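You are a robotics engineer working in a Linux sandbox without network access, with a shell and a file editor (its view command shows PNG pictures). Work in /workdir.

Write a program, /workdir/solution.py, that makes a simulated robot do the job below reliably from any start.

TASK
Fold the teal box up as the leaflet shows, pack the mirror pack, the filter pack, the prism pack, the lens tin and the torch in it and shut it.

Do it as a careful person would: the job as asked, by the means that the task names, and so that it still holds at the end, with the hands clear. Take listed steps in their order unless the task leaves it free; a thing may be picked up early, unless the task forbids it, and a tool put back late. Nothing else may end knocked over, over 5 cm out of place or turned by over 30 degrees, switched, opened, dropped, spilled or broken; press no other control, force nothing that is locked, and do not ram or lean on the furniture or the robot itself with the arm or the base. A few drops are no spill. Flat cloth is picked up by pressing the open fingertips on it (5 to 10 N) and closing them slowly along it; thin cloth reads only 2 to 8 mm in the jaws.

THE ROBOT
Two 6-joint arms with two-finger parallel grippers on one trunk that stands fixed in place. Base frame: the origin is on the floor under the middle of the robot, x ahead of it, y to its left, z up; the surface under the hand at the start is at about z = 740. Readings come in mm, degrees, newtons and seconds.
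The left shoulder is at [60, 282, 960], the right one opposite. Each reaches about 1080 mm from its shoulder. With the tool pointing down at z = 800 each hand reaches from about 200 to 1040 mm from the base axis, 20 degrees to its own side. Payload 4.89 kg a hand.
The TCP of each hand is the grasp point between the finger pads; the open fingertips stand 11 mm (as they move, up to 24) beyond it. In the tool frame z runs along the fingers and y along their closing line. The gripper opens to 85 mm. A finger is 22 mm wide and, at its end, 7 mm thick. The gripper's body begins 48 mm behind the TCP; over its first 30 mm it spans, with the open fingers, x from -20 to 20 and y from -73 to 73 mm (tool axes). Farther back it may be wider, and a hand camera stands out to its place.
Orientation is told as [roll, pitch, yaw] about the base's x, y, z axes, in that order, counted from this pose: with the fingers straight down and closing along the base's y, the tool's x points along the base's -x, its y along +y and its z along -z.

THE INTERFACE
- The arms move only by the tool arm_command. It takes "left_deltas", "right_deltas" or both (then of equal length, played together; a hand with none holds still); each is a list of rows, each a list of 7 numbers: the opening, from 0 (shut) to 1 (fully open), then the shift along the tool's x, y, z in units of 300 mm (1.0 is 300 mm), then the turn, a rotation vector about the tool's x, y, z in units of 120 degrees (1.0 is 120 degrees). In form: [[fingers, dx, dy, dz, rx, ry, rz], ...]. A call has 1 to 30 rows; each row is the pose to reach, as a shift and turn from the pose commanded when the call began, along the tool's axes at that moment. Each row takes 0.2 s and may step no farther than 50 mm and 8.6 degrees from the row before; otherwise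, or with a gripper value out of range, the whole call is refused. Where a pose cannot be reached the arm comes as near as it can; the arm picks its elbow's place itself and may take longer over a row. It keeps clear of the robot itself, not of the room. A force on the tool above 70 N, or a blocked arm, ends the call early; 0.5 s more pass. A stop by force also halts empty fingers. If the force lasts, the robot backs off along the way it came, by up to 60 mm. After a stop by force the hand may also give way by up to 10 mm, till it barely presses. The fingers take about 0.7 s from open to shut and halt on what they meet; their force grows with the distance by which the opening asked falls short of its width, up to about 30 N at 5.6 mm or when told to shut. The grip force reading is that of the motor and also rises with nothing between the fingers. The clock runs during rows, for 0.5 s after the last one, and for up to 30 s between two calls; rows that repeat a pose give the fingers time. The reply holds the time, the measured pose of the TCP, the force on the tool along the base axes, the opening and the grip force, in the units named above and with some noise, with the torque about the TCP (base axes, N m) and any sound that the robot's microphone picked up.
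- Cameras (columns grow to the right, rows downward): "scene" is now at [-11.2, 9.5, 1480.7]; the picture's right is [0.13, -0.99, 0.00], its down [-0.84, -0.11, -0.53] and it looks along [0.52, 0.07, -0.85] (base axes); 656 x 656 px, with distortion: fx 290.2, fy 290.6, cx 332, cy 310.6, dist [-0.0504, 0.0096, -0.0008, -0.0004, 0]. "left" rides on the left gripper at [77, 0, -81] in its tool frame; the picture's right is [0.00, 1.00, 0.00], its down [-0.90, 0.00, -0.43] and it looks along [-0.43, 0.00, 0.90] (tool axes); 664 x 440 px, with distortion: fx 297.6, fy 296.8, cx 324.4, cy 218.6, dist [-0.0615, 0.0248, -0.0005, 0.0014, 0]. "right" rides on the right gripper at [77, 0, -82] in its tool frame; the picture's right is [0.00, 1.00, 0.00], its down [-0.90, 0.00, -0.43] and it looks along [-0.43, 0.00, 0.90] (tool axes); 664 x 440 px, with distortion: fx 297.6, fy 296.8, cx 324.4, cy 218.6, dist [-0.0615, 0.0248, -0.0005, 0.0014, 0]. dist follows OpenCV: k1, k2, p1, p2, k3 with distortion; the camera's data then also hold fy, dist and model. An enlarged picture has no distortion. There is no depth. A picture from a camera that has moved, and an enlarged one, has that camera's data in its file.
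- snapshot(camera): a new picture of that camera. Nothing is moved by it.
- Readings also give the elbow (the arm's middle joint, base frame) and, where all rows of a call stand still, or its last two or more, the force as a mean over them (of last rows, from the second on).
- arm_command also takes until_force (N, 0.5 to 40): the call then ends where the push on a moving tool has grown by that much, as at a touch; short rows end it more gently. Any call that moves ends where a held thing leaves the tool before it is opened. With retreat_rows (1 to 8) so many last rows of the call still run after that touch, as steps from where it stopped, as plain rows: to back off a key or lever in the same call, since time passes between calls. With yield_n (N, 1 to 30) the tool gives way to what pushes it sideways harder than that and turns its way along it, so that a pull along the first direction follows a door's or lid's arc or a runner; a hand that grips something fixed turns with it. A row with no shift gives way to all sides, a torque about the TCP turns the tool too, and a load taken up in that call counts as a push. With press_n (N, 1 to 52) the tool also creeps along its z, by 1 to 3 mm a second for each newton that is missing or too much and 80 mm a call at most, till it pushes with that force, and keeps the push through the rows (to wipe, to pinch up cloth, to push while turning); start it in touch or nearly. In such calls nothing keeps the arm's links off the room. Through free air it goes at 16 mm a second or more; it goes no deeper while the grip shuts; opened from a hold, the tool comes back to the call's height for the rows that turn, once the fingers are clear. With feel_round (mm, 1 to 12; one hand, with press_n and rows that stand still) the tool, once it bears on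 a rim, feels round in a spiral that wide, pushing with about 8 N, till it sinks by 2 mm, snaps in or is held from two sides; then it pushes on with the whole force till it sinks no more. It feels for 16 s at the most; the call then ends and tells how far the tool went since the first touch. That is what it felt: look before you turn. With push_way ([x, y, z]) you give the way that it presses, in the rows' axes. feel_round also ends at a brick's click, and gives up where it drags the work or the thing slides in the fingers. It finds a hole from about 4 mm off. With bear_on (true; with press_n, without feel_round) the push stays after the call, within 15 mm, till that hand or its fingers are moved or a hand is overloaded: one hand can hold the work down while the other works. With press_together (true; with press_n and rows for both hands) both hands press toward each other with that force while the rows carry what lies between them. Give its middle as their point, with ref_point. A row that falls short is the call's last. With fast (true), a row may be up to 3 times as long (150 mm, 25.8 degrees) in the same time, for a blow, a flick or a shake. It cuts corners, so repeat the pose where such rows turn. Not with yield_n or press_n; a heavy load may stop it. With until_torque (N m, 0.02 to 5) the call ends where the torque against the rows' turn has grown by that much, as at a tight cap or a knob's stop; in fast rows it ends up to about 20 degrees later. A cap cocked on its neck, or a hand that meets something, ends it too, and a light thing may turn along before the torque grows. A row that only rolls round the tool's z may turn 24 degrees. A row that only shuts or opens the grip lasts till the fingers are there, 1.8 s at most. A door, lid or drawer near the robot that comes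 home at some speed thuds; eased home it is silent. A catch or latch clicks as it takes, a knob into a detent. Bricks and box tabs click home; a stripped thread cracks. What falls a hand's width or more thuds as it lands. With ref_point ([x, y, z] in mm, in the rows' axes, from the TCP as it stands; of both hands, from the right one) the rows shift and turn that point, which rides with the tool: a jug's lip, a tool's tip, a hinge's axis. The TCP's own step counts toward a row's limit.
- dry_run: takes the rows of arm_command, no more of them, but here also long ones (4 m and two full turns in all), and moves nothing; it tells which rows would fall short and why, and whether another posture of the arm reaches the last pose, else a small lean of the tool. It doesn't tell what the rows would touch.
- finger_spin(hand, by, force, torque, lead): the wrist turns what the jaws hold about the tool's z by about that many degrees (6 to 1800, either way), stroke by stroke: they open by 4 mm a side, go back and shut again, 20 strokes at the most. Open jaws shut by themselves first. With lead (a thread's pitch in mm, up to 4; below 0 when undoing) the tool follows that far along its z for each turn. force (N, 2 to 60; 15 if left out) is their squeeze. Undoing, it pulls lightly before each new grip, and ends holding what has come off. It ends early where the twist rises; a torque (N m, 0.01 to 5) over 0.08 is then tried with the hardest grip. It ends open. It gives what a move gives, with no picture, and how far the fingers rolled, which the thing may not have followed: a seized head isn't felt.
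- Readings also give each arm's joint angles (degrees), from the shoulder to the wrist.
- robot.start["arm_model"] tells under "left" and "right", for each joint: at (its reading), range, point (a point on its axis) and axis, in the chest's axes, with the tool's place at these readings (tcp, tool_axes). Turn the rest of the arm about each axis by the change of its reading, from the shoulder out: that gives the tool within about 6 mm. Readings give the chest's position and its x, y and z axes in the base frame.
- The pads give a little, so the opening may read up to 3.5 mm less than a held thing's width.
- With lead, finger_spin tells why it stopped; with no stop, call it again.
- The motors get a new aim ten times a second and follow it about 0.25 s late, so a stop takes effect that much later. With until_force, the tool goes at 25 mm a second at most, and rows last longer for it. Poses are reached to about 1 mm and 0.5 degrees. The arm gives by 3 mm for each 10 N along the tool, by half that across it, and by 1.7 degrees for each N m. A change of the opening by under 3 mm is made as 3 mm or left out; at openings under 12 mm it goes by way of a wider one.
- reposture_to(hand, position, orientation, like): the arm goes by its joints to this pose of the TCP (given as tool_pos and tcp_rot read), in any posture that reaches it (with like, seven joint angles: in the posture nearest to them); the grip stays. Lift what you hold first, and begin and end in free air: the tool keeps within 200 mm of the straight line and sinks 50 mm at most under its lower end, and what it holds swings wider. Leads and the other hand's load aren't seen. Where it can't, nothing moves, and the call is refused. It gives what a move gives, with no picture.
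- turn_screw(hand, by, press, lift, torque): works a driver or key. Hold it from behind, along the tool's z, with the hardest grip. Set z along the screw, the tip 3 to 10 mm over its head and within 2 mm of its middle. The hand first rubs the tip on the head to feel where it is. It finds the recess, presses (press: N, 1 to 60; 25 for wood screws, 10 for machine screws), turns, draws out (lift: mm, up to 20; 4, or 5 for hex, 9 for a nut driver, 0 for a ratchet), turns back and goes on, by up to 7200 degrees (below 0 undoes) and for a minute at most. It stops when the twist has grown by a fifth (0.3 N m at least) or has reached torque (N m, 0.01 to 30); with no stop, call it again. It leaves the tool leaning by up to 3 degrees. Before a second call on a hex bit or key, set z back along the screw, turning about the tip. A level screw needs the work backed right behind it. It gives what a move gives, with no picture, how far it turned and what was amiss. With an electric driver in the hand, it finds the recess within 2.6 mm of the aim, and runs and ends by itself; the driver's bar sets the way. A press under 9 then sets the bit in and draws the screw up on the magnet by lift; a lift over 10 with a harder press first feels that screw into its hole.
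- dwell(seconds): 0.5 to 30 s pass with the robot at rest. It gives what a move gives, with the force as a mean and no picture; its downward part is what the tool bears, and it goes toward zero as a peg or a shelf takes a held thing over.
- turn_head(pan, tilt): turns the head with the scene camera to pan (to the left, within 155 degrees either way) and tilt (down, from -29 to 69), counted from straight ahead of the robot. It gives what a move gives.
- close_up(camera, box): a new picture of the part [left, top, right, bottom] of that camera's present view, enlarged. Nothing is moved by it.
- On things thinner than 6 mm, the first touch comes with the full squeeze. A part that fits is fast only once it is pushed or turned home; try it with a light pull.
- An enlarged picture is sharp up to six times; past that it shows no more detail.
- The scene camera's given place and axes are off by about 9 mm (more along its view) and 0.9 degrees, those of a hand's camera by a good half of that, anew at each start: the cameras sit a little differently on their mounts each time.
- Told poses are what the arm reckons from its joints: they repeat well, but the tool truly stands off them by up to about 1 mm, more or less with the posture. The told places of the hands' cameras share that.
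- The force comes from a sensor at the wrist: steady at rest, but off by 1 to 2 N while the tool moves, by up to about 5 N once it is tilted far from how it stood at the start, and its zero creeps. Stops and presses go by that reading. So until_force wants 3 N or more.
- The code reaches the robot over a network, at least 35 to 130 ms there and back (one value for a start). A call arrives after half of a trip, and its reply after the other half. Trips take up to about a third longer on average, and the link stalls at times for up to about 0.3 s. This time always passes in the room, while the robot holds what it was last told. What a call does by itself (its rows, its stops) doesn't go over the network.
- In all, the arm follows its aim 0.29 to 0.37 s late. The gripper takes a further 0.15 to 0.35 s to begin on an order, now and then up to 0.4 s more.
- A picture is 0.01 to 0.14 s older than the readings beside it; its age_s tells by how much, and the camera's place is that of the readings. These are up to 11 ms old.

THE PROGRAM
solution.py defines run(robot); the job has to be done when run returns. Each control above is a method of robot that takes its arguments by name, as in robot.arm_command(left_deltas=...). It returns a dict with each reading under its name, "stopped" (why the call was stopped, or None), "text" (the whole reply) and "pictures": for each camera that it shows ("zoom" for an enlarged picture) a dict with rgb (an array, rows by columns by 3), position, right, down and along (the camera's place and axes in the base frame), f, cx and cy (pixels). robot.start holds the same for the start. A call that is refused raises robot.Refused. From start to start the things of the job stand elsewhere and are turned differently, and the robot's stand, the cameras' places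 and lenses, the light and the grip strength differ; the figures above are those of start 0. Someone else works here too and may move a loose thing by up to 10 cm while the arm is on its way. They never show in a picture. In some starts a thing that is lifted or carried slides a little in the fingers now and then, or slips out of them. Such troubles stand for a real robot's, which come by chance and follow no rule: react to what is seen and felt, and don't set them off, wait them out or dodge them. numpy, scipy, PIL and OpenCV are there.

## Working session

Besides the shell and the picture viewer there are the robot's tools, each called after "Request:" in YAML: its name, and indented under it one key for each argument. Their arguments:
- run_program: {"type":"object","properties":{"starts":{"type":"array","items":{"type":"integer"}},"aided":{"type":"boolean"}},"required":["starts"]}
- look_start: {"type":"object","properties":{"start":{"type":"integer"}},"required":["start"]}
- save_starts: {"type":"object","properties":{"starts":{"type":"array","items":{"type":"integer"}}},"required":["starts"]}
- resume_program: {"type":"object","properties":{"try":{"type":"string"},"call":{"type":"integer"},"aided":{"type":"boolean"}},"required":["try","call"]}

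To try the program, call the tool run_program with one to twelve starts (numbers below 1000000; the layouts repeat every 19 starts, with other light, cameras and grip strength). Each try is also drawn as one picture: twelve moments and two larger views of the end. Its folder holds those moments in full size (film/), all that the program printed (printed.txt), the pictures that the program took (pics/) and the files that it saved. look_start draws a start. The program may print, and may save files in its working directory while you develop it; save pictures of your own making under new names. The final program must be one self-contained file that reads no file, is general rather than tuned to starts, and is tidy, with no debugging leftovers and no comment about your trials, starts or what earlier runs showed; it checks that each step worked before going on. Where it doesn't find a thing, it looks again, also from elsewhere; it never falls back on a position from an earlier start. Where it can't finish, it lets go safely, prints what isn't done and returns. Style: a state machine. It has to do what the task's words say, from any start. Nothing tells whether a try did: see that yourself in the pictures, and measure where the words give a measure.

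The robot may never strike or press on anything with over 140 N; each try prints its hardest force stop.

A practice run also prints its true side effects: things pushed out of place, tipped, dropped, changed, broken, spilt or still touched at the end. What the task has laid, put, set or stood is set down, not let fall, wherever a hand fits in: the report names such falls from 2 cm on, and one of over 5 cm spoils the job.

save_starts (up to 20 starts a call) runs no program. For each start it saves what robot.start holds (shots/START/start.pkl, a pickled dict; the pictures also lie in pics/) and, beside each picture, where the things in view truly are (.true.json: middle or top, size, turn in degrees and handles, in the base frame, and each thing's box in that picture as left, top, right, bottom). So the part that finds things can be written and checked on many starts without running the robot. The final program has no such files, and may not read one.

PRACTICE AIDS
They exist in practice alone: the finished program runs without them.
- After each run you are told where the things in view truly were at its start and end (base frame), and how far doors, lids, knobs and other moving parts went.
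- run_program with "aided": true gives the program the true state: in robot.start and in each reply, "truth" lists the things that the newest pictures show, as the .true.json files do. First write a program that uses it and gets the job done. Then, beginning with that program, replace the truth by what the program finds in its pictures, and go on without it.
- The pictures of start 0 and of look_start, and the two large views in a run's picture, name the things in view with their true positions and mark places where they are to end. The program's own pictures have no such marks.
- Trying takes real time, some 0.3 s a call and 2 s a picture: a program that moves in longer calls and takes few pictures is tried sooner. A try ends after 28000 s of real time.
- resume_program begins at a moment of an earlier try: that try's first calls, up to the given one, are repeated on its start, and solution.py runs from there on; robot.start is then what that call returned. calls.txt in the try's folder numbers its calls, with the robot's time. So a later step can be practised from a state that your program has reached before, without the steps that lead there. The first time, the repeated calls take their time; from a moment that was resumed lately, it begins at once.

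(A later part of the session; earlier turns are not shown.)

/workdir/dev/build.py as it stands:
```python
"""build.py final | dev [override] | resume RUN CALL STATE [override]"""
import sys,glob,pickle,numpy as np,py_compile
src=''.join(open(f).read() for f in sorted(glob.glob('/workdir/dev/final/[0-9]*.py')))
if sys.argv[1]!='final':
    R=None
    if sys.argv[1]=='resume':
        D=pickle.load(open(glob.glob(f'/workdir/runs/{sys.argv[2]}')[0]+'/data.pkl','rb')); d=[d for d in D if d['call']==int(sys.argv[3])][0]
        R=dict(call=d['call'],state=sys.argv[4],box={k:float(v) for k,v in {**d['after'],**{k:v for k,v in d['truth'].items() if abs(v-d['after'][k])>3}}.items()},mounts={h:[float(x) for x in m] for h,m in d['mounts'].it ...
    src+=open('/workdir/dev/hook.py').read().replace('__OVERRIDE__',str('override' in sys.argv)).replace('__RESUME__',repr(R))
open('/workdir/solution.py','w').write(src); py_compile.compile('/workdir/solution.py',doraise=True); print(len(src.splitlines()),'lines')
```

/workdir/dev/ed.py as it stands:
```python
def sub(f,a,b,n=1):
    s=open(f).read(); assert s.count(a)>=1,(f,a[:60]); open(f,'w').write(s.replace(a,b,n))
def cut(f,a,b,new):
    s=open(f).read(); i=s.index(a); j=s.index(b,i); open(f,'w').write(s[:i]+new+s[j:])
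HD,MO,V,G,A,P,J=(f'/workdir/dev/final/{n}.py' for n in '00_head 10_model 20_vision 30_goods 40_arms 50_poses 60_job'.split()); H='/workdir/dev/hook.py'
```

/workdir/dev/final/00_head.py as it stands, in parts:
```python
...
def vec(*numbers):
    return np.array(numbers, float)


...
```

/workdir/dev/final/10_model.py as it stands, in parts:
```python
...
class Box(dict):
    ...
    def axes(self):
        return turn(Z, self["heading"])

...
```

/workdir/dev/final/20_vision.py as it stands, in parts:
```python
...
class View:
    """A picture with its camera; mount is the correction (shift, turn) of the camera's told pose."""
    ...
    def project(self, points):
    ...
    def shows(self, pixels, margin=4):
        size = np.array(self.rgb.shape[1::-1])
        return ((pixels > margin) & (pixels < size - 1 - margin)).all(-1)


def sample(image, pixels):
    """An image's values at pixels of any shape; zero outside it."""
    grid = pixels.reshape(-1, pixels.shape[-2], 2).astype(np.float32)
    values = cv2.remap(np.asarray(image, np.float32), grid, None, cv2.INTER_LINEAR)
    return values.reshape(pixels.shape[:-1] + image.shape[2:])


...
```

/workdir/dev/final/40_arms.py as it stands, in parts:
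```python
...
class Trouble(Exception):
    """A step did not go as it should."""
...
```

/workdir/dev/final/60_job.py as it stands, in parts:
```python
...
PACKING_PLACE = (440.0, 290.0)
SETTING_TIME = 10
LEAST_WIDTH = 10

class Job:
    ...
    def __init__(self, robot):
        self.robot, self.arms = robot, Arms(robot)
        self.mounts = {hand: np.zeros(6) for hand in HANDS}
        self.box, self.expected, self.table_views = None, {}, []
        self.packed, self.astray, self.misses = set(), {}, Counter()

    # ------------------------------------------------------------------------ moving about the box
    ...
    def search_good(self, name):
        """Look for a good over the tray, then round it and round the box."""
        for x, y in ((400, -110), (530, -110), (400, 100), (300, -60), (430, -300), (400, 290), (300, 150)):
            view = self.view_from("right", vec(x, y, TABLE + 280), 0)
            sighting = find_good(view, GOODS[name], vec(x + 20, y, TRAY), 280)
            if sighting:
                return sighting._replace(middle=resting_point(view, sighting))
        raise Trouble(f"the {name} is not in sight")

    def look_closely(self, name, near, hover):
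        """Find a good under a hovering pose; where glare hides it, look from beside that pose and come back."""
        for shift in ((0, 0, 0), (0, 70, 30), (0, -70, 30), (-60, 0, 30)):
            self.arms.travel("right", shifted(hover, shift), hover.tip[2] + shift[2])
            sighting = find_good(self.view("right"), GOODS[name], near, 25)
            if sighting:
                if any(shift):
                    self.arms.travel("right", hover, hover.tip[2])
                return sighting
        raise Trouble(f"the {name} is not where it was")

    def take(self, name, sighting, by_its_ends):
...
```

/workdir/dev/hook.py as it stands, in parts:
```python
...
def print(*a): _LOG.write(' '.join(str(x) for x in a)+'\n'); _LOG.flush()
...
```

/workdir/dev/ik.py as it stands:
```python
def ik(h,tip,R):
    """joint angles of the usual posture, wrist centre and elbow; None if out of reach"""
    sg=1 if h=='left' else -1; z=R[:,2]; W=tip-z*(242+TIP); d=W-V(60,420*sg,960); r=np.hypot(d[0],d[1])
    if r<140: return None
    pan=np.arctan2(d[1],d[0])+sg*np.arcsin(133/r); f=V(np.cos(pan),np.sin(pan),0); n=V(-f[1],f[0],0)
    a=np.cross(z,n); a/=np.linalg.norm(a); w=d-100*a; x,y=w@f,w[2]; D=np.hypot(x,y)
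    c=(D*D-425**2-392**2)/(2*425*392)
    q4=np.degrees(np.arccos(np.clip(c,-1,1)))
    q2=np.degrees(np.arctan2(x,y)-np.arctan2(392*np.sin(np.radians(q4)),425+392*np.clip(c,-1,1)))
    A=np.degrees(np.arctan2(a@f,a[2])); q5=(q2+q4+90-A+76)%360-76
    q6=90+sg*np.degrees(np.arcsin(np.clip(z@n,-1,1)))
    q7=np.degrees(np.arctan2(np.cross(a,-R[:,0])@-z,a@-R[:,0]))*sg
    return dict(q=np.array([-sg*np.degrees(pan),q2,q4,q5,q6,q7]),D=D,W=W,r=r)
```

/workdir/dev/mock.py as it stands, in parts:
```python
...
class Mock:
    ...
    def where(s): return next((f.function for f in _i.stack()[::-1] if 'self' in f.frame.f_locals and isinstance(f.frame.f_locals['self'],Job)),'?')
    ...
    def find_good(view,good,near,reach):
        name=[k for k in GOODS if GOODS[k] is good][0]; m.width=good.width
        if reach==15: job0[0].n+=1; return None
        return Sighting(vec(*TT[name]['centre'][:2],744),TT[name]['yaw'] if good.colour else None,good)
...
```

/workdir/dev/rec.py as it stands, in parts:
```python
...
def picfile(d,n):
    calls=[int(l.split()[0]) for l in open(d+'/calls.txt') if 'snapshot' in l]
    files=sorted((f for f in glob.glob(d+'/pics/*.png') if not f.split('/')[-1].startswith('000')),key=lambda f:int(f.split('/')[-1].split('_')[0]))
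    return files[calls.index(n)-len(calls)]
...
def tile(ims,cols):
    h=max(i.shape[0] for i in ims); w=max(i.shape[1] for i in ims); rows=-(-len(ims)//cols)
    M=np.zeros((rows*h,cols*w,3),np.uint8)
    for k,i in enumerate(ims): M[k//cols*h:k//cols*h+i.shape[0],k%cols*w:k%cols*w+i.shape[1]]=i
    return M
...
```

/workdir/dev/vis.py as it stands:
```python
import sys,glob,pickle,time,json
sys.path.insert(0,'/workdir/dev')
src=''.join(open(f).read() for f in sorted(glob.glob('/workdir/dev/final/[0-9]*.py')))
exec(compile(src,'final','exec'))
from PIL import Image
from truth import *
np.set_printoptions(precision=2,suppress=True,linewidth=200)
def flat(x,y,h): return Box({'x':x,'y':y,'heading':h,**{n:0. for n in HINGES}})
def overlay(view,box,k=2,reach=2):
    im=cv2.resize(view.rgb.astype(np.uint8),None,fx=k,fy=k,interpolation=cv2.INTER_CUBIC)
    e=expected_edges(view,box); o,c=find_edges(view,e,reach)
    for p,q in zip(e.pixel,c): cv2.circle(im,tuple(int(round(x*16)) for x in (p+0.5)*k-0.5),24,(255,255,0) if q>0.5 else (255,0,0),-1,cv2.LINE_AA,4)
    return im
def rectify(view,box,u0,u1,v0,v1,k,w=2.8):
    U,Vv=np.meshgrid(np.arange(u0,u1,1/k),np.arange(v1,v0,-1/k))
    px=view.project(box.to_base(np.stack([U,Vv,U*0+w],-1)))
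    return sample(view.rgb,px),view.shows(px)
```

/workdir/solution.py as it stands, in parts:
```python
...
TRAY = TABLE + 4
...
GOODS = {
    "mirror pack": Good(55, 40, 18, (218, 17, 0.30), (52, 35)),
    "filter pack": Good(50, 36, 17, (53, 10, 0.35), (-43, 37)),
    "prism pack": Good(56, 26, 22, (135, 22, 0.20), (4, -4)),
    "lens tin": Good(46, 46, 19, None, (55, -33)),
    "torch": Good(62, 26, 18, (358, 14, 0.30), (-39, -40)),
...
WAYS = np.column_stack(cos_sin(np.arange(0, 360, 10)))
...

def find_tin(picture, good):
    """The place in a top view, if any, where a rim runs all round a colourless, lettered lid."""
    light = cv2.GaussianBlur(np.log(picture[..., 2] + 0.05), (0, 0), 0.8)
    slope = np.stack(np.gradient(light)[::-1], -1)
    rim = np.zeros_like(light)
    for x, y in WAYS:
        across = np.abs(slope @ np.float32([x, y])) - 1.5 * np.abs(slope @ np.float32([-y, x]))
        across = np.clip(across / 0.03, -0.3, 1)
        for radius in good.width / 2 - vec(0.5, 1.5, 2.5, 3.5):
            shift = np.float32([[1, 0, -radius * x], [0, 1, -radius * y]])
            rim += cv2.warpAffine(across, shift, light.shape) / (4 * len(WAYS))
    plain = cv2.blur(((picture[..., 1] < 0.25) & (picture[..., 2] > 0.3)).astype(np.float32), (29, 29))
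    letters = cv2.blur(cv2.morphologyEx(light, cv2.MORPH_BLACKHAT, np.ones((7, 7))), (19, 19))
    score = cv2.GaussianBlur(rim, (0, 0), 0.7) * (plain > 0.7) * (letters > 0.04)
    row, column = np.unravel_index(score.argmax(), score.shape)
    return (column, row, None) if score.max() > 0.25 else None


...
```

```bash
cd /workdir && cat > dev/tinset.py <<'E'
# dataset of hand pictures with the tin's true place -> /tmp/tinset.pkl
import sys; sys.argv=['x']
exec(open('/workdir/dev/rec.py').read())
import re,os
out=[]
for d in sorted(glob.glob('/workdir/runs/04[3-9]_*')+glob.glob('/workdir/runs/05*_*')):
    if not os.path.exists(d+'/data.pkl'): continue
    D=pickle.load(open(d+'/data.pkl','rb'))
    if not D or not D[0]['things']: continue
    calls=[int(l.split()[0]) for l in open(d+'/calls.txt') if 'snapshot' in l]
    files=sorted((f for f in glob.glob(d+'/pics/*.png') if not f.split('/')[-1].startswith('000')),key=lambda f:int(f.split('/')[-1].split('_')[0]))
    if len(calls)!=len(files): print('skip',d); continue
    direct={int(m[1]):(int(m[2]),eval(m[3])) for m in re.finditer(r'GOOD lens tin pic(\d+) reach (\d+):.*truth \((\[.*?\])',open(d+'/log.txt').read())}
    T=[(r['call'],r['things'].get('lens tin',{}).get('centre'),dict(r['after'])) for r in D if r['kind']!='confirm']
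    for n,f in zip(calls,files):
        cam=f.split('_')[-1][:-4]
        if cam=='scene': continue
        a=[t for t in T if t[0]<=n]; b=[t for t in T if t[0]>=n]
        if n in direct: c=direct[n][1]
        elif a and b and a[-1][1]==b[0][1]: c=a[-1][1]
        elif not a: c=b[0][1]
        else: continue
        if c is None: continue
        out.append(dict(file=f,cam=cam,n=n,tin=c,mount=D[-1]['mounts'][cam],reach=direct.get(n,(0,))[0],box=(a or b)[-1][2]))
pickle.dump(out,open('/tmp/tinset.pkl','wb')); print(len(out))
E
python3 dev/tinset.py
cat > /tmp/tv.py <<'E'
import sys; sys.argv=['x']
exec(open('/workdir/dev/rec.py').read())
S=pickle.load(open('/tmp/tinset.pkl','rb'))
def load(s):
    p=json.load(open(s['file'][:-3]+'json')); p={k:np.array(v) if isinstance(v,list) else v for k,v in p.items()}
    p['rgb']=np.array(Image.open(s['file']).convert('RGB'))
    return View(s['cam'],p,s['mount'])
def crop(v,x,y,z,r=32,k=2):
    st=np.arange(-r,r,1/k); g=np.stack(np.broadcast_arrays(x+st,y+st[:,None],z),-1)
    return sample(v.rgb,v.project(g)).astype(np.uint8)
E
python3 - <<'E'
exec(open('/tmp/tv.py').read())
import random; random.seed(1)
ims=[]
for R in (280,25,75,15):
    L=[s for s in S if s['reach']==R]; random.shuffle(L)
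    if R==280: L=[s for s in L if 'start33' in s['file']][:4]+L
    for s in L[:20]: ims.append(crop(load(s),s['tin'][0],s['tin'][1],s['tin'][2]+9.5))
Image.fromarray(tile(ims,10)).save('/tmp/m.png')
E
```

```text
1834
```

View /tmp/m.png

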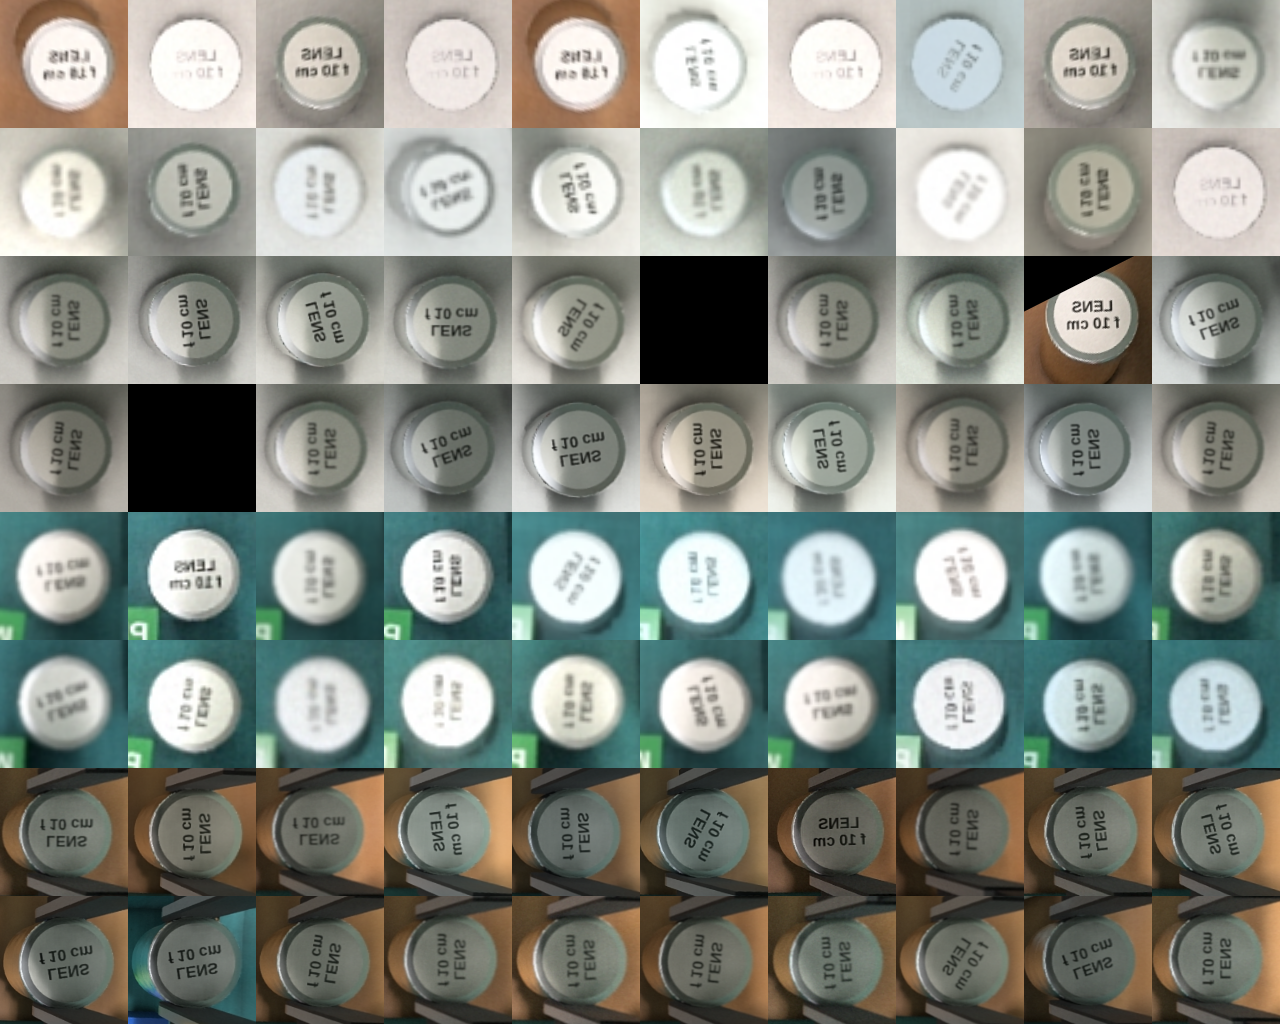

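```bash
cd /workdir && cat > /tmp/t1.py <<'E'
exec(open('/tmp/tv.py').read())
cv2.setNumThreads(1)
def maps(picture,good):
    light = cv2.GaussianBlur(np.log(picture[..., 2] + 0.05), (0, 0), 0.8)
    slope = np.stack(np.gradient(light)[::-1], -1)
    rim = np.zeros_like(light)
    for x, y in WAYS:
        across = np.abs(slope @ np.float32([x, y])) - 1.5 * np.abs(slope @ np.float32([-y, x]))
        across = np.clip(across / 0.03, -0.3, 1)
        for radius in good.width / 2 - vec(0.5, 1.5, 2.5, 3.5):
            shift = np.float32([[1, 0, -radius * x], [0, 1, -radius * y]])
            rim += cv2.warpAffine(across, shift, light.shape) / (4 * len(WAYS))
    plain = cv2.blur(((picture[..., 1] < 0.25) & (picture[..., 2] > 0.2)).astype(np.float32), (29, 29))
    letters = cv2.blur(cv2.morphologyEx(light, cv2.MORPH_BLACKHAT, np.ones((7, 7))), (19, 19))
    ink = cv2.GaussianBlur(cv2.morphologyEx(light, cv2.MORPH_BLACKHAT, np.ones((9, 9))), (0,0), 1.2)
    y, x = np.mgrid[-17:18, -17:18]
    disc = np.hypot(x, y) < 17.5
    mean, square = (cv2.filter2D(ink ** k, -1, disc / disc.sum()) for k in (1, 2))
    best = 0
    for c, s in WAYS[:18]:
        lines = (np.abs(x*c + y*s) < 12.5) & (np.abs(np.abs(y*c - x*s) - 4.7) < 3)
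        best = np.maximum(best, cv2.filter2D(ink, -1, disc * (lines - lines[disc].mean()) / (lines[disc].std() * disc.sum())))
    return cv2.GaussianBlur(rim,(0,0),0.7),plain,letters,best/np.sqrt(np.abs(square-mean**2)+1e-5)
part=int(os.environ['PART']); out=[]
for i,s in enumerate(S):
    if i%2!=part or (s['cam']=='left' and not s['reach'] and i%8>1): continue
    v=load(s); c=v.position+v.axes[:,2]*(v.position[2]-763)/max(0.5,-v.axes[2,2])*0.7
    r=260 if v.position[2]>1000 else 150
    st=np.arange(-r,r+1.0); z=s['tin'][2]+9.5
    g=np.stack(np.broadcast_arrays(c[0]+st,c[1]+st[:,None],z),-1)
    pic=cv2.cvtColor(sample(v.rgb,v.project(g))/255,cv2.COLOR_RGB2HSV)
    M=maps(pic,GOODS['lens tin']); dist=np.hypot(g[...,0]-s['tin'][0],g[...,1]-s['tin'][1])
    sc=np.clip(M[0],0,1)*np.clip(M[3],0,1)*(M[1]>0.7)
    ring=np.array(s['tin'])+np.column_stack([WAYS*24,np.full(36,9.5)])
    vis=v.shows(v.project(ring)).all() and np.abs(np.array(s['tin'][:2])-c[:2]).max()<r-26
    def at(mask,sc):
        k=np.unravel_index(np.where(mask,sc,-1).argmax(),sc.shape); return [float(m[k]) for m in M]+list(g[k])
    sc2=np.clip(M[3],0,1)*(M[1]>0.7)*(M[0]>0.1)
    out.append((i,vis,at(dist<8,sc) if vis else None,at(dist>15,sc),at(dist>15,sc2)))
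pickle.dump(out,open(f'/tmp/t1_{part}.pkl','wb'))
E
sed -i '1a import os' /tmp/t1.py; time (PART=0 python3 /tmp/t1.py & PART=1 python3 /tmp/t1.py; wait)
cat > /tmp/t2.py <<'E'
exec(open('/tmp/tv.py').read())
R=sum((pickle.load(open(f'/tmp/t1_{p}.pkl','rb')) for p in (0,1)),[])
for reach in (280,25,75,15,0):
    T=np.array([r[2] for r in R if r[1] and S[r[0]]['reach']==reach]); print(reach,len(T),'rim',np.percentile(T[:,0],[0,2,10,50]),'ncc',np.percentile(T[:,3],[0,2,10,50]),'prod',np.percentile(T[:,0]*T[:,3],[0,2,10,50]))
F=sorted(R,key=lambda r:-r[3][0]*r[3][3]*(r[3][1]>.7))[:10]; F2=sorted(R,key=lambda r:-r[4][3]*(r[4][1]>.7)*(r[4][0]>.1))[:20]
ims=[]
for r,k in [(r,3) for r in F]+[(r,4) for r in F2]+[(r,2) for r in sorted([r for r in R if r[1] and S[r[0]]['reach']],key=lambda r:r[2][3]*(r[2][1]>.7))[:20]]:
    q=r[k]; im=crop(load(S[r[0]]),*q[4:7]).copy(); cv2.putText(im,f'{q[0]:.2f} {q[3]:.2f} {q[1]:.1f}',(2,12),0,0.42,(255,0,0),1); ims.append(im)
Image.fromarray(tile(ims,10)).save('/tmp/m.png')
E
python3 /tmp/t2.py
```

```text
280 21 rim [0.54 0.55 0.6  0.73] ncc [0.65 0.67 0.71 0.74] prod [0.35 0.38 0.45 0.55]
25 37 rim [0.54 0.56 0.56 0.62] ncc [0.72 0.72 0.73 0.76] prod [0.4  0.41 0.43 0.46]
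75 82 rim [0.66 0.72 0.79 0.86] ncc [0.66 0.7  0.71 0.76] prod [0.44 0.53 0.59 0.65]
15 20 rim [0.47 0.47 0.48 0.56] ncc [0.67 0.68 0.73 0.77] prod [0.35 0.35 0.37 0.43]
0 178 rim [-0.12 -0.08  0.04  0.72] ncc [0.   0.   0.06 0.75] prod [-0.01 -0.    0.    0.54]
real	2m42.143s
user	5m14.926s
sys	0m2.882s
```

View /tmp/m.png

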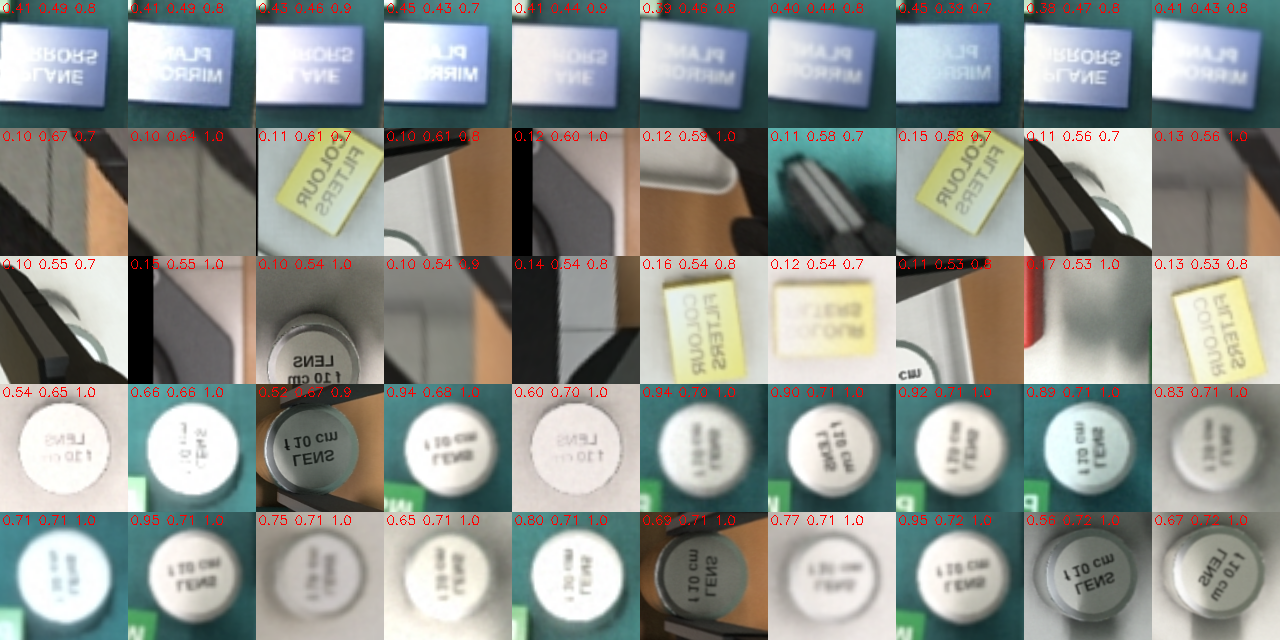

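```bash
cd /workdir && python3 - <<'E'
exec(open('dev/ed.py').read())
s=open(G).read(); i=s.index('def find_tin(')
open(G,'w').write(s[:i]+'''def rim_match(light, diameter):
    """For each point of a top view, how much of a rim runs round it."""
    slope = np.stack(np.gradient(light)[::-1], -1)
    rim = np.zeros_like(light)
    for x, y in WAYS:
        across = np.abs(slope @ np.float32([x, y])) - 1.5 * np.abs(slope @ np.float32([-y, x]))
        across = np.clip(across / 0.03, -0.3, 1)
        for radius in diameter / 2 - vec(0.5, 1.5, 2.5, 3.5):
            shift = np.float32([[1, 0, -radius * x], [0, 1, -radius * y]])
            rim += cv2.warpAffine(across, shift, light.shape) / (4 * len(WAYS))
    return np.maximum(cv2.GaussianBlur(rim, (0, 0), 0.7), 0)


def label_match(light):
    """For each point of a top view, how well the ink round it agrees with the two lines on the tin's label."""
    ink = cv2.GaussianBlur(cv2.morphologyEx(light, cv2.MORPH_BLACKHAT, np.ones((9, 9))), (0, 0), 1.2)
    y, x = np.mgrid[-17:18, -17:18]
    disc = np.hypot(x, y) < 17.5
    mean, square = (cv2.filter2D(ink ** power, -1, disc / disc.sum()) for power in (1, 2))
    best = 0
    for c, s in WAYS[:len(WAYS) // 2]:
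        lines = (np.abs(x * c + y * s) < 12.5) & (np.abs(np.abs(y * c - x * s) - 4.7) < 3)
        pattern = disc * (lines - lines[disc].mean()) / (lines[disc].std() * disc.sum())
        best = np.maximum(best, cv2.filter2D(ink, -1, pattern))
    return best / np.sqrt(np.abs(square - mean ** 2) + 1e-5)


def find_tin(picture, good):
    """The place in a top view, if any, where a rim runs all round a colourless, labelled lid."""
    light = cv2.GaussianBlur(np.log(picture[..., 2] + 0.05), (0, 0), 0.8)
    plain = cv2.blur(((picture[..., 1] < 0.3) & (picture[..., 2] > 0.15)).astype(np.float32), (29, 29))
    score = rim_match(light, good.width) * label_match(light) * (plain > 0.7)
    row, column = np.unravel_index(score.argmax(), score.shape)
    return (column, row, None) if score.max() > 0.27 else None


''')
E
cat > /tmp/t3.py <<'E'
exec(open('/tmp/tv.py').read())
import os
cv2.setNumThreads(1); part=int(os.environ['PART']); err=[]
for i,s in enumerate(S):
    if i%2!=part or not s['reach']: continue
    v=load(s); t=np.array(s['tin'],float)-[0,0,9.5]
    r=find_good(v,GOODS['lens tin'],t+[3,-4,0],s['reach'])
    vis=v.shows(v.project(t+np.column_stack([WAYS*24,np.full(36,19)]))).all()
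    if r: err.append((s['reach'],*(r.middle-t)[:2]))
    if r and np.linalg.norm(r.middle-t)>6 or vis and not r: print(s['file'][14:],s['reach'],r and r.middle-t)
err=np.array(err)
for R in (280,25,75,15): e=err[err[:,0]==R,1:]; print(R,len(e),e.mean(0),e.std(0))
E
(PART=0 python3 /tmp/t3.py & PART=1 python3 /tmp/t3.py; wait)
echo; grep -B12 -A3 "don't get round" runs/045_start25/log.txt | cut -c1-170; grep -A12 "== pack_good" runs/045_start25/log.txt | grep "GOOD mirror" | grep -v "#  " | cut -c1-150
```

```text
280 9 [ 0.33 -0.67] [1.05 0.94]
25 23 [0.52 0.7 ] [1.31 1.12]
75 42 [-0.5 -0.1] [0.79 0.97]
15 6 [1.83 0.33] [0.37 0.94]
044_start16/pics/533_right.png 15 [6. 1. 0.]
280 13 [ 0.08 -0.23] [1.59 1.42]
25 16 [0.31 0.62] [1.16 0.99]
75 40 [-0.4  -0.07] [0.89 0.93]
15 14 [1.79 0.29] [1.9 0.7]

    #334 846s L 21.7,-1.4,275.5 F 0.3,-0.0,0.0 g85/0 | lid=23 flap=74 @444,296
  INSPECT #335 846s cpu0.4 x=444.5(+0.5) y=297.2(+1.2) heading=2.2(+0.2) bw=33.9(-0.2) lid=24.0(+0.8) flap=73.3(-0.7) agree 81.3,77.7   
== pack_good  #335 846s
    #336 849s L 15.1,272.0,189.1 F 0.2,-0.4,0.2 g85/0 |  @444,296
    #337 851s R -17.6,-356.6,279.5 F 0.5,-0.2,-0.5 g85/0 |  @444,296
    #338 854s R -59.2,-405.1,279.6 F 0.5,-0.1,-0.1 g85/0 |  @444,296
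  GOOD mirror pack pic339 reach 280: ('485.2,-207.3,744.0', 88.7, '') truth ([482.0, -207.0, 753.0], -92.0)
    #340 858s R 22.3,-505.9,63.2 F 0.1,0.2,0.0 g56/0 |  @444,296
  GOOD mirror pack pic341 reach 25: ('446.7,-211.5,744.0', 88.7, '') truth ([446.0, -212.0, 753.0], -91.0)
    #342 860s R -16.9,-508.1,62.6 F 0.3,-0.2,-0.3 g56/0 |  @444,296
  GOOD mirror pack pic343 reach 25: ('447.1,-211.8,744.0', 89.1, '') truth ([446.0, -212.0, 753.0], -91.0)
    #344 863s R -15.5,-508.4,16.0 F 0.1,-0.0,1.1 g56/1 |  @444,296 !! stopped in row 14 (right hand): the force on the tool changed by as much as was asked; the commanded
pack_good: the fingers don't get round the mirror pack
    #345 865s L 15.1,272.1,234.3 F 0.2,-0.6,-0.3 g85/0 |  @444,296
    #346 866s R -15.5,-508.3,61.0 F 0.2,-0.2,-0.4 g56/0 |  @444,296
    #347 868s L 14.8,271.6,255.1 F -0.0,-0.6,0.2 g85/0 |  @444,296
  GOOD mirror pack pic339 reach 280: ('485.2,-207.3,744.0', 88.7, '') truth ([482.0, -207.0, 753.0], -92.0)
  GOOD mirror pack pic341 reach 25: ('446.7,-211.5,744.0', 88.7, '') truth ([446.0, -212.0, 753.0], -91.0)
  GOOD mirror pack pic343 reach 25: ('447.1,-211.8,744.0', 89.1, '') truth ([446.0, -212.0, 753.0], -91.0)
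  GOOD mirror pack pic359 reach 280: ('449.2,-212.9,744.0', 89.6, '') truth ([446.0, -212.0, 753.0], -91.0)
  GOOD mirror pack pic361 reach 25: ('448.5,-212.0,744.0', 88.6, '') truth ([446.0, -212.0, 753.0], -91.0)
  GOOD mirror pack pic380 reach 280: ('448.2,139.1,744.0', 2.6, '') truth ([450.0, 140.0, 749.0], 2.0)
  GOOD mirror pack pic382 reach 25: ('451.3,140.9,740.0', 2.4, '') truth ([450.0, 140.0, 749.0], 2.0)
  GOOD mirror pack pic384 reach 25: ('451.5,140.6,740.0', 2.2, '') truth ([450.0, 140.0, 749.0], 2.0)
```

```bash
cd /workdir && awk '/^== raise_front_wall/{f=1} /^== roll_front/{exit} f' runs/045_start19/log.txt | cut -c1-165; grep -B14 "not where it was" runs/045_start19/log.txt | grep GOOD | cut -c1-150;  grep -B6 -A30 "torch is not in" runs/045_start34/log.txt | grep "GOOD torch\|pack_good" | cut -c1-150
```

```text
== raise_front_wall  #138 345s
    #139 350s L 36.5,30.5,67.0 F 1.0,-0.3,0.3 g0/33 | fw=0 wt=0 @518,288
    #140 353s R -212.6,0.4,117.3 F 0.2,0.3,0.0 g85/0 | fw=0 wt=0 iw=-0 @518,288
    #141 358s L 36.9,30.5,6.9 F 1.8,-0.2,1.7 g0/31 | fw=0 wt=0 iw=-0 @518,288 !! stopped in row 17 (left hand): the force on the tool changed by as much as was asked
    #142 359s L 36.8,30.5,6.5 F -5.2,-2.4,29.5 g0/31 | fw=0 wt=0 iw=-0 @518,288
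  CONFIRM #143 359s cpu0.1 x=516.5(-1.5) y=288.5(+0.5) heading=0.3(+0.3) agree 77.2   
    #144 360s l 36.9,30.5,6.4 F -4.8,-2.7,29.9 g0/31 | R -214.2,0.0,-0.2 F 0.2,0.5,0.5 g85/0 | fw=0 wt=0 iw=-0 @518,288
    #145 362s l 36.9,30.5,6.5 F -4.7,-2.6,29.3 g0/31 | R -214.2,0.0,-13.6 F 0.7,0.5,0.3 g85/0 | fw=0 wt=0 iw=-0 @518,288 !! stopped in row 5 (right hand): the force 
    #146 363s l 37.0,30.6,6.5 F -4.6,-2.6,29.7 g0/31 | R -215.6,-0.0,-12.9 F 0.7,0.2,0.4 g85/1 | fw=0 wt=0 iw=-0 @518,288
    #147 365s l 37.0,30.6,6.5 F -4.7,-2.2,29.2 g0/31 | R -208.0,0.2,-13.3 F -0.5,1.1,2.2 g85/0 | fw=0 wt=0 iw=-0 @518,288
    #148 366s l 37.2,30.6,6.4 F -4.0,-2.2,28.9 g0/31 | R -206.9,0.2,-13.3 F -5.6,0.7,2.8 g85/0 | fw=-0 wt=0 iw=-0 @518,288
    #149 368s l 37.6,30.7,6.3 F -3.3,-2.2,29.0 g0/31 | R -206.4,-1.2,-10.5 F -3.8,0.4,-1.3 g85/0 | fw=2 wt=1 iw=1 @519,288
    #150 371s l 37.9,30.7,6.3 F -2.7,-2.2,29.1 g0/31 | R -206.2,-0.4,-10.5 F -3.7,0.5,0.5 g85/0 | fw=2 wt=1 iw=1 @519,288
    #151 373s l 38.0,30.8,6.3 F -2.2,-2.3,28.5 g0/31 | R -202.7,-0.3,-13.6 F -3.1,-0.3,0.6 g85/0 | fw=2 wt=1 iw=1 @519,288
    #152 378s l 38.1,30.8,6.3 F -1.9,-2.1,28.7 g0/31 | R -160.1,-0.1,60.1 F 0.7,-0.6,0.3 g85/0 | fw=-0 wt=1 iw=1 @519,288
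    #153 380s l 38.1,30.7,6.2 F -1.8,-1.8,28.0 g0/31 | R -104.2,-0.1,74.8 F 1.3,0.3,0.5 g85/0 | fw=-0 wt=1 iw=1 @519,288
    #154 384s l 38.1,30.8,6.2 F -1.8,-1.7,28.6 g0/31 | R -59.0,-0.4,36.4 F 0.6,0.6,-0.3 g85/0 | fw=-0 wt=1 @520,288
    #155 395s l 38.3,30.8,6.2 F -1.1,-1.4,28.3 g0/31 | fw=-0 wt=1 @520,288
    #156 399s l 38.3,30.9,6.2 F -1.2,-1.2,28.8 g0/31 | R -168.3,0.3,106.8 F 0.5,0.3,-0.6 g85/0 | fw=-0 wt=1 iw=1 @520,289
    #157 400s l 38.3,30.9,6.2 F -1.2,-1.5,28.2 g0/32 | R -168.2,-0.4,130.2 F -0.3,0.3,-0.6 g85/0 | wt=1 iw=1 @520,289
    #158 404s l 38.4,30.9,6.1 F -0.6,-0.1,30.6 g0/31 | R -79.6,-349.0,189.9 F 0.3,-0.3,-0.4 g85/0 | fw=-0 wt=1 @520,289
    #159 407s L 35.6,30.0,228.7 F 1.5,0.3,-0.8 g0/33 | fw=0 @519,288
    #160 409s L 115.7,24.7,240.3 F -0.5,0.7,0.0 g85/0 |  @519,288
    #162 413s L -7.2,0.5,240.3 F 0.1,0.4,-0.5 g85/0 | fw=0 @519,288
  INSPECT #163 413s cpu0.2 x=517.4(-1.6) y=288.8(+0.8) heading=0.5(+0.5) fw=-0.4(-0.4) wt=0.7(+0.0) iw=2.2(+1.4) agree 90.5,89.1   
== raise_front_wall  #163 413s
    #164 418s L 34.6,29.3,68.0 F 0.9,0.1,0.2 g0/33 | fw=0 wt=1 @519,288
    #165 421s R -212.3,0.8,116.3 F 0.1,0.3,-0.1 g85/0 | fw=0 wt=1 iw=1 @519,288
    #166 425s L 34.9,30.1,7.0 F 1.2,-0.1,1.0 g0/31 | fw=0 wt=1 iw=1 @519,288 !! stopped in row 17 (left hand): the force on the tool changed by as much as was asked;
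    #167 426s L 34.9,30.2,6.6 F -5.0,-2.8,28.9 g0/31 | fw=0 wt=1 iw=1 @519,288
  CONFIRM #168 426s cpu0.1 x=517.4(-1.6) y=288.8(+0.8) heading=0.5(+0.5) agree 79.6   
    #169 428s l 34.9,30.2,6.5 F -5.1,-2.8,29.5 g0/31 | R -213.5,0.4,-1.1 F -0.3,0.8,0.4 g85/0 | fw=0 wt=1 iw=1 @519,288
    #170 429s l 35.0,30.2,6.5 F -5.1,-2.5,29.7 g0/31 | R -213.1,0.5,-13.5 F -0.2,0.3,-0.2 g85/0 | fw=0 wt=1 iw=1 @520,288 !! stopped in row 5 (right hand): the force
    #171 430s l 35.0,30.2,6.5 F -5.3,-2.5,29.1 g0/31 | R -214.7,0.4,-13.1 F 1.3,1.8,2.2 g85/0 | fw=0 wt=1 iw=1 @520,288
    #172 432s l 35.1,30.3,6.6 F -4.8,-2.6,28.8 g0/31 | R -207.2,0.4,-13.2 F -2.3,0.5,2.6 g85/0 | fw=0 wt=1 iw=1 @520,289
    #173 434s l 35.2,30.3,6.6 F -4.3,-2.8,29.1 g0/31 | R -206.8,0.5,-13.1 F -4.0,1.5,1.1 g85/0 | fw=0 wt=1 iw=1 @520,289
    #174 435s l 35.4,30.4,6.6 F -3.9,-2.5,28.4 g0/31 | R -205.7,-0.8,-10.7 F -4.7,-1.9,1.4 g85/0 | fw=3 wt=1 iw=1 @520,289
    #175 438s l 35.6,30.4,6.5 F -3.2,-1.8,28.6 g0/30 | R -206.3,0.4,-11.0 F -2.1,2.3,0.7 g85/0 | fw=3 wt=1 iw=1 @520,289
    #176 440s l 35.8,30.5,6.5 F -2.7,-2.2,28.7 g0/31 | R -202.5,0.3,-13.4 F -3.6,0.8,0.3 g85/0 | fw=3 wt=1 iw=1 @520,289
    #177 445s l 36.0,30.5,6.3 F -3.5,0.5,30.5 g0/30 | R -160.1,0.7,62.0 F -4.0,0.1,2.8 g85/0 | fw=35 wt=20 iw=14 @521,289
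    #178 447s l 36.2,30.5,6.3 F -3.3,-0.1,31.1 g0/31 | R -104.0,0.4,75.2 F -1.5,1.0,0.9 g85/0 | fw=78 wt=14 iw=7 @521,289
    #179 451s l 36.4,30.4,6.3 F -2.6,0.0,30.5 g0/31 | R -58.1,-0.3,41.2 F -1.1,0.4,7.0 g86/0 | fw=91 wt=54 iw=34 @521,289
    #180 462s l 36.6,30.4,6.3 F -2.0,-0.2,30.7 g0/31 | r -57.8,-0.2,40.7 F -0.4,0.5,6.4 g85/0 | fw=91 wt=56 iw=33 @521,289
    #181 466s l 36.7,30.4,6.3 F -1.9,-0.3,30.5 g0/31 | R -167.7,0.5,106.2 F 0.0,0.5,-0.2 g85/0 | fw=52 wt=31 iw=17 @521,289
    #182 467s l 36.7,30.4,6.3 F -2.2,0.0,30.9 g0/31 | R -167.8,0.1,130.1 F 0.9,0.7,-0.2 g85/0 | fw=52 wt=31 iw=17 @521,289
    #183 470s l 36.7,30.4,6.4 F -0.8,-2.4,30.8 g0/31 | R -83.1,-349.4,189.7 F -0.3,1.0,-0.6 g85/0 | fw=52 wt=31 @521,289
    #184 473s L 34.6,30.2,228.9 F 0.8,-0.2,-0.5 g0/33 | wt=31 iw=17 @521,289
    #185 475s L 116.4,25.3,239.5 F -1.1,0.5,-0.2 g85/0 | iw=17 @521,289
    #187 478s L -7.0,-0.2,239.7 F 0.0,0.8,-0.3 g85/0 | fw=52 wt=31 iw=17 @521,289
  INSPECT #188 478s cpu0.2 x=519.2(-1.8) y=289.3(+0.3) heading=0.6(-0.4) fw=48.4(-3.5) wt=32.6(+1.4) iw=20.1(+3.2) agree 90.8,85.0   
  GOOD filter pack pic386 reach 280: ('486.4,-183.3,744.0', 90.6, '') truth ([486.0, -183.0, 752.0], -90.0)
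  GOOD filter pack pic388 reach 25: None truth ([474.0, -112.0, 752.0], -89.0)
  GOOD filter pack pic391 reach 25: None truth ([474.0, -112.0, 752.0], -89.0)
  GOOD filter pack pic393 reach 25: None truth ([474.0, -112.0, 752.0], -89.0)
  GOOD filter pack pic395 reach 25: None truth ([474.0, -112.0, 752.0], -89.0)
  GOOD torch pic439 reach 280: ('307.4,-118.5,744.0', 86.3, '') truth ([306.0, -118.0, 753.0], -94.0)
  GOOD torch pic441 reach 25: ('305.9,-118.0,744.0', 85.8, '') truth ([306.0, -118.0, 753.0], -94.0)
pack_good: the torch is not in the fingers
== pack_good  #454 1049s
  GOOD torch pic458 reach 280: ('396.7,-125.1,744.0', 86.4, '') truth ([395.0, -124.0, 753.0], -94.0)
  GOOD torch pic460 reach 25: ('396.7,-124.1,744.0', 86.1, '') truth ([395.0, -124.0, 753.0], -94.0)
```

```bash
cd /workdir && cat > /tmp/t4.py <<'E'
exec(open('/tmp/tv.py').read())
import os,re
cv2.setNumThreads(1); part=int(os.environ['PART']); n=0; ims=[]
for j,d in enumerate(sorted(glob.glob('/workdir/runs/04[45]_*'))):
    if j%2!=part: continue
    D=pickle.load(open(d+'/data.pkl','rb'))
    for m in re.finditer(r'GOOD (.*?) pic(\d+) reach 280',open(d+'/log.txt').read()):
        k=int(m[2]); f=picfile(d,k); v=load(dict(file=f,cam='right',mount=D[-1]['mounts']['right']))
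        a=[r for r in D if r['call']<=k and r['kind']=='inspect'][-1]['things']; b=[r for r in D if r['call']>=k][0]['things']
        for name,g in GOODS.items():
            if not g.colour: continue
            near=vec(v.position[0]+97,v.position[1],TRAY); r=find_good(v,g,near,280); n+=1
            if r and min(np.linalg.norm(r.middle[:2]-t[name]['centre'][:2]) for t in (a,b))>12:
                print(d[14:],k,name,r.middle,a[name]['centre'],b[name]['centre'],r.good!=g); ims.append(crop(v,*r.middle[:2],762,64,1))
print(n)
pickle.dump(ims,open(f'/tmp/t4_{part}.pkl','wb'))
E
(PART=0 python3 /tmp/t4.py & PART=1 python3 /tmp/t4.py; wait)
```

```text
196
272
```

```bash
cd /workdir && python3 - <<'E'
exec(open('dev/ed.py').read())
sub(J,'''        """Look for a good over the tray, then round it and round the box."""
        for x, y in ((400, -110), (530, -110), (400, 100), (300, -60), (430, -300), (400, 290), (300, 150)):
''','''        """Look for a good from one lookout after another; a sighting that proved wrong shifts their order."""
        for x, y in np.roll(LOOKOUTS, -self.wrong_sightings[name], 0):
''')
sub(J,'''        raise Trouble(f"the {name} is not where it was")
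''','''        self.wrong_sightings[name] += 1
        raise Trouble(f"the {name} is not where it was")
''')
sub(J,'''        self.packed, self.astray, self.misses = set(), {}, Counter()
''','''        self.packed, self.astray = set(), {}
        self.misses, self.wrong_sightings = Counter(), Counter()
''')
sub(J,'''SETTING_TIME = 10
''','''LOOKOUTS = [(400, -110), (530, -110), (400, 100), (300, -60), (430, -300), (400, 290), (300, 150)]
SETTING_TIME = 10
''')
E
python3 dev/build.py dev && python3 dev/mock.py 3 | tail -2
```

```text
1542 lines
The box is packed and shut.
  t 1053 calls 422
```

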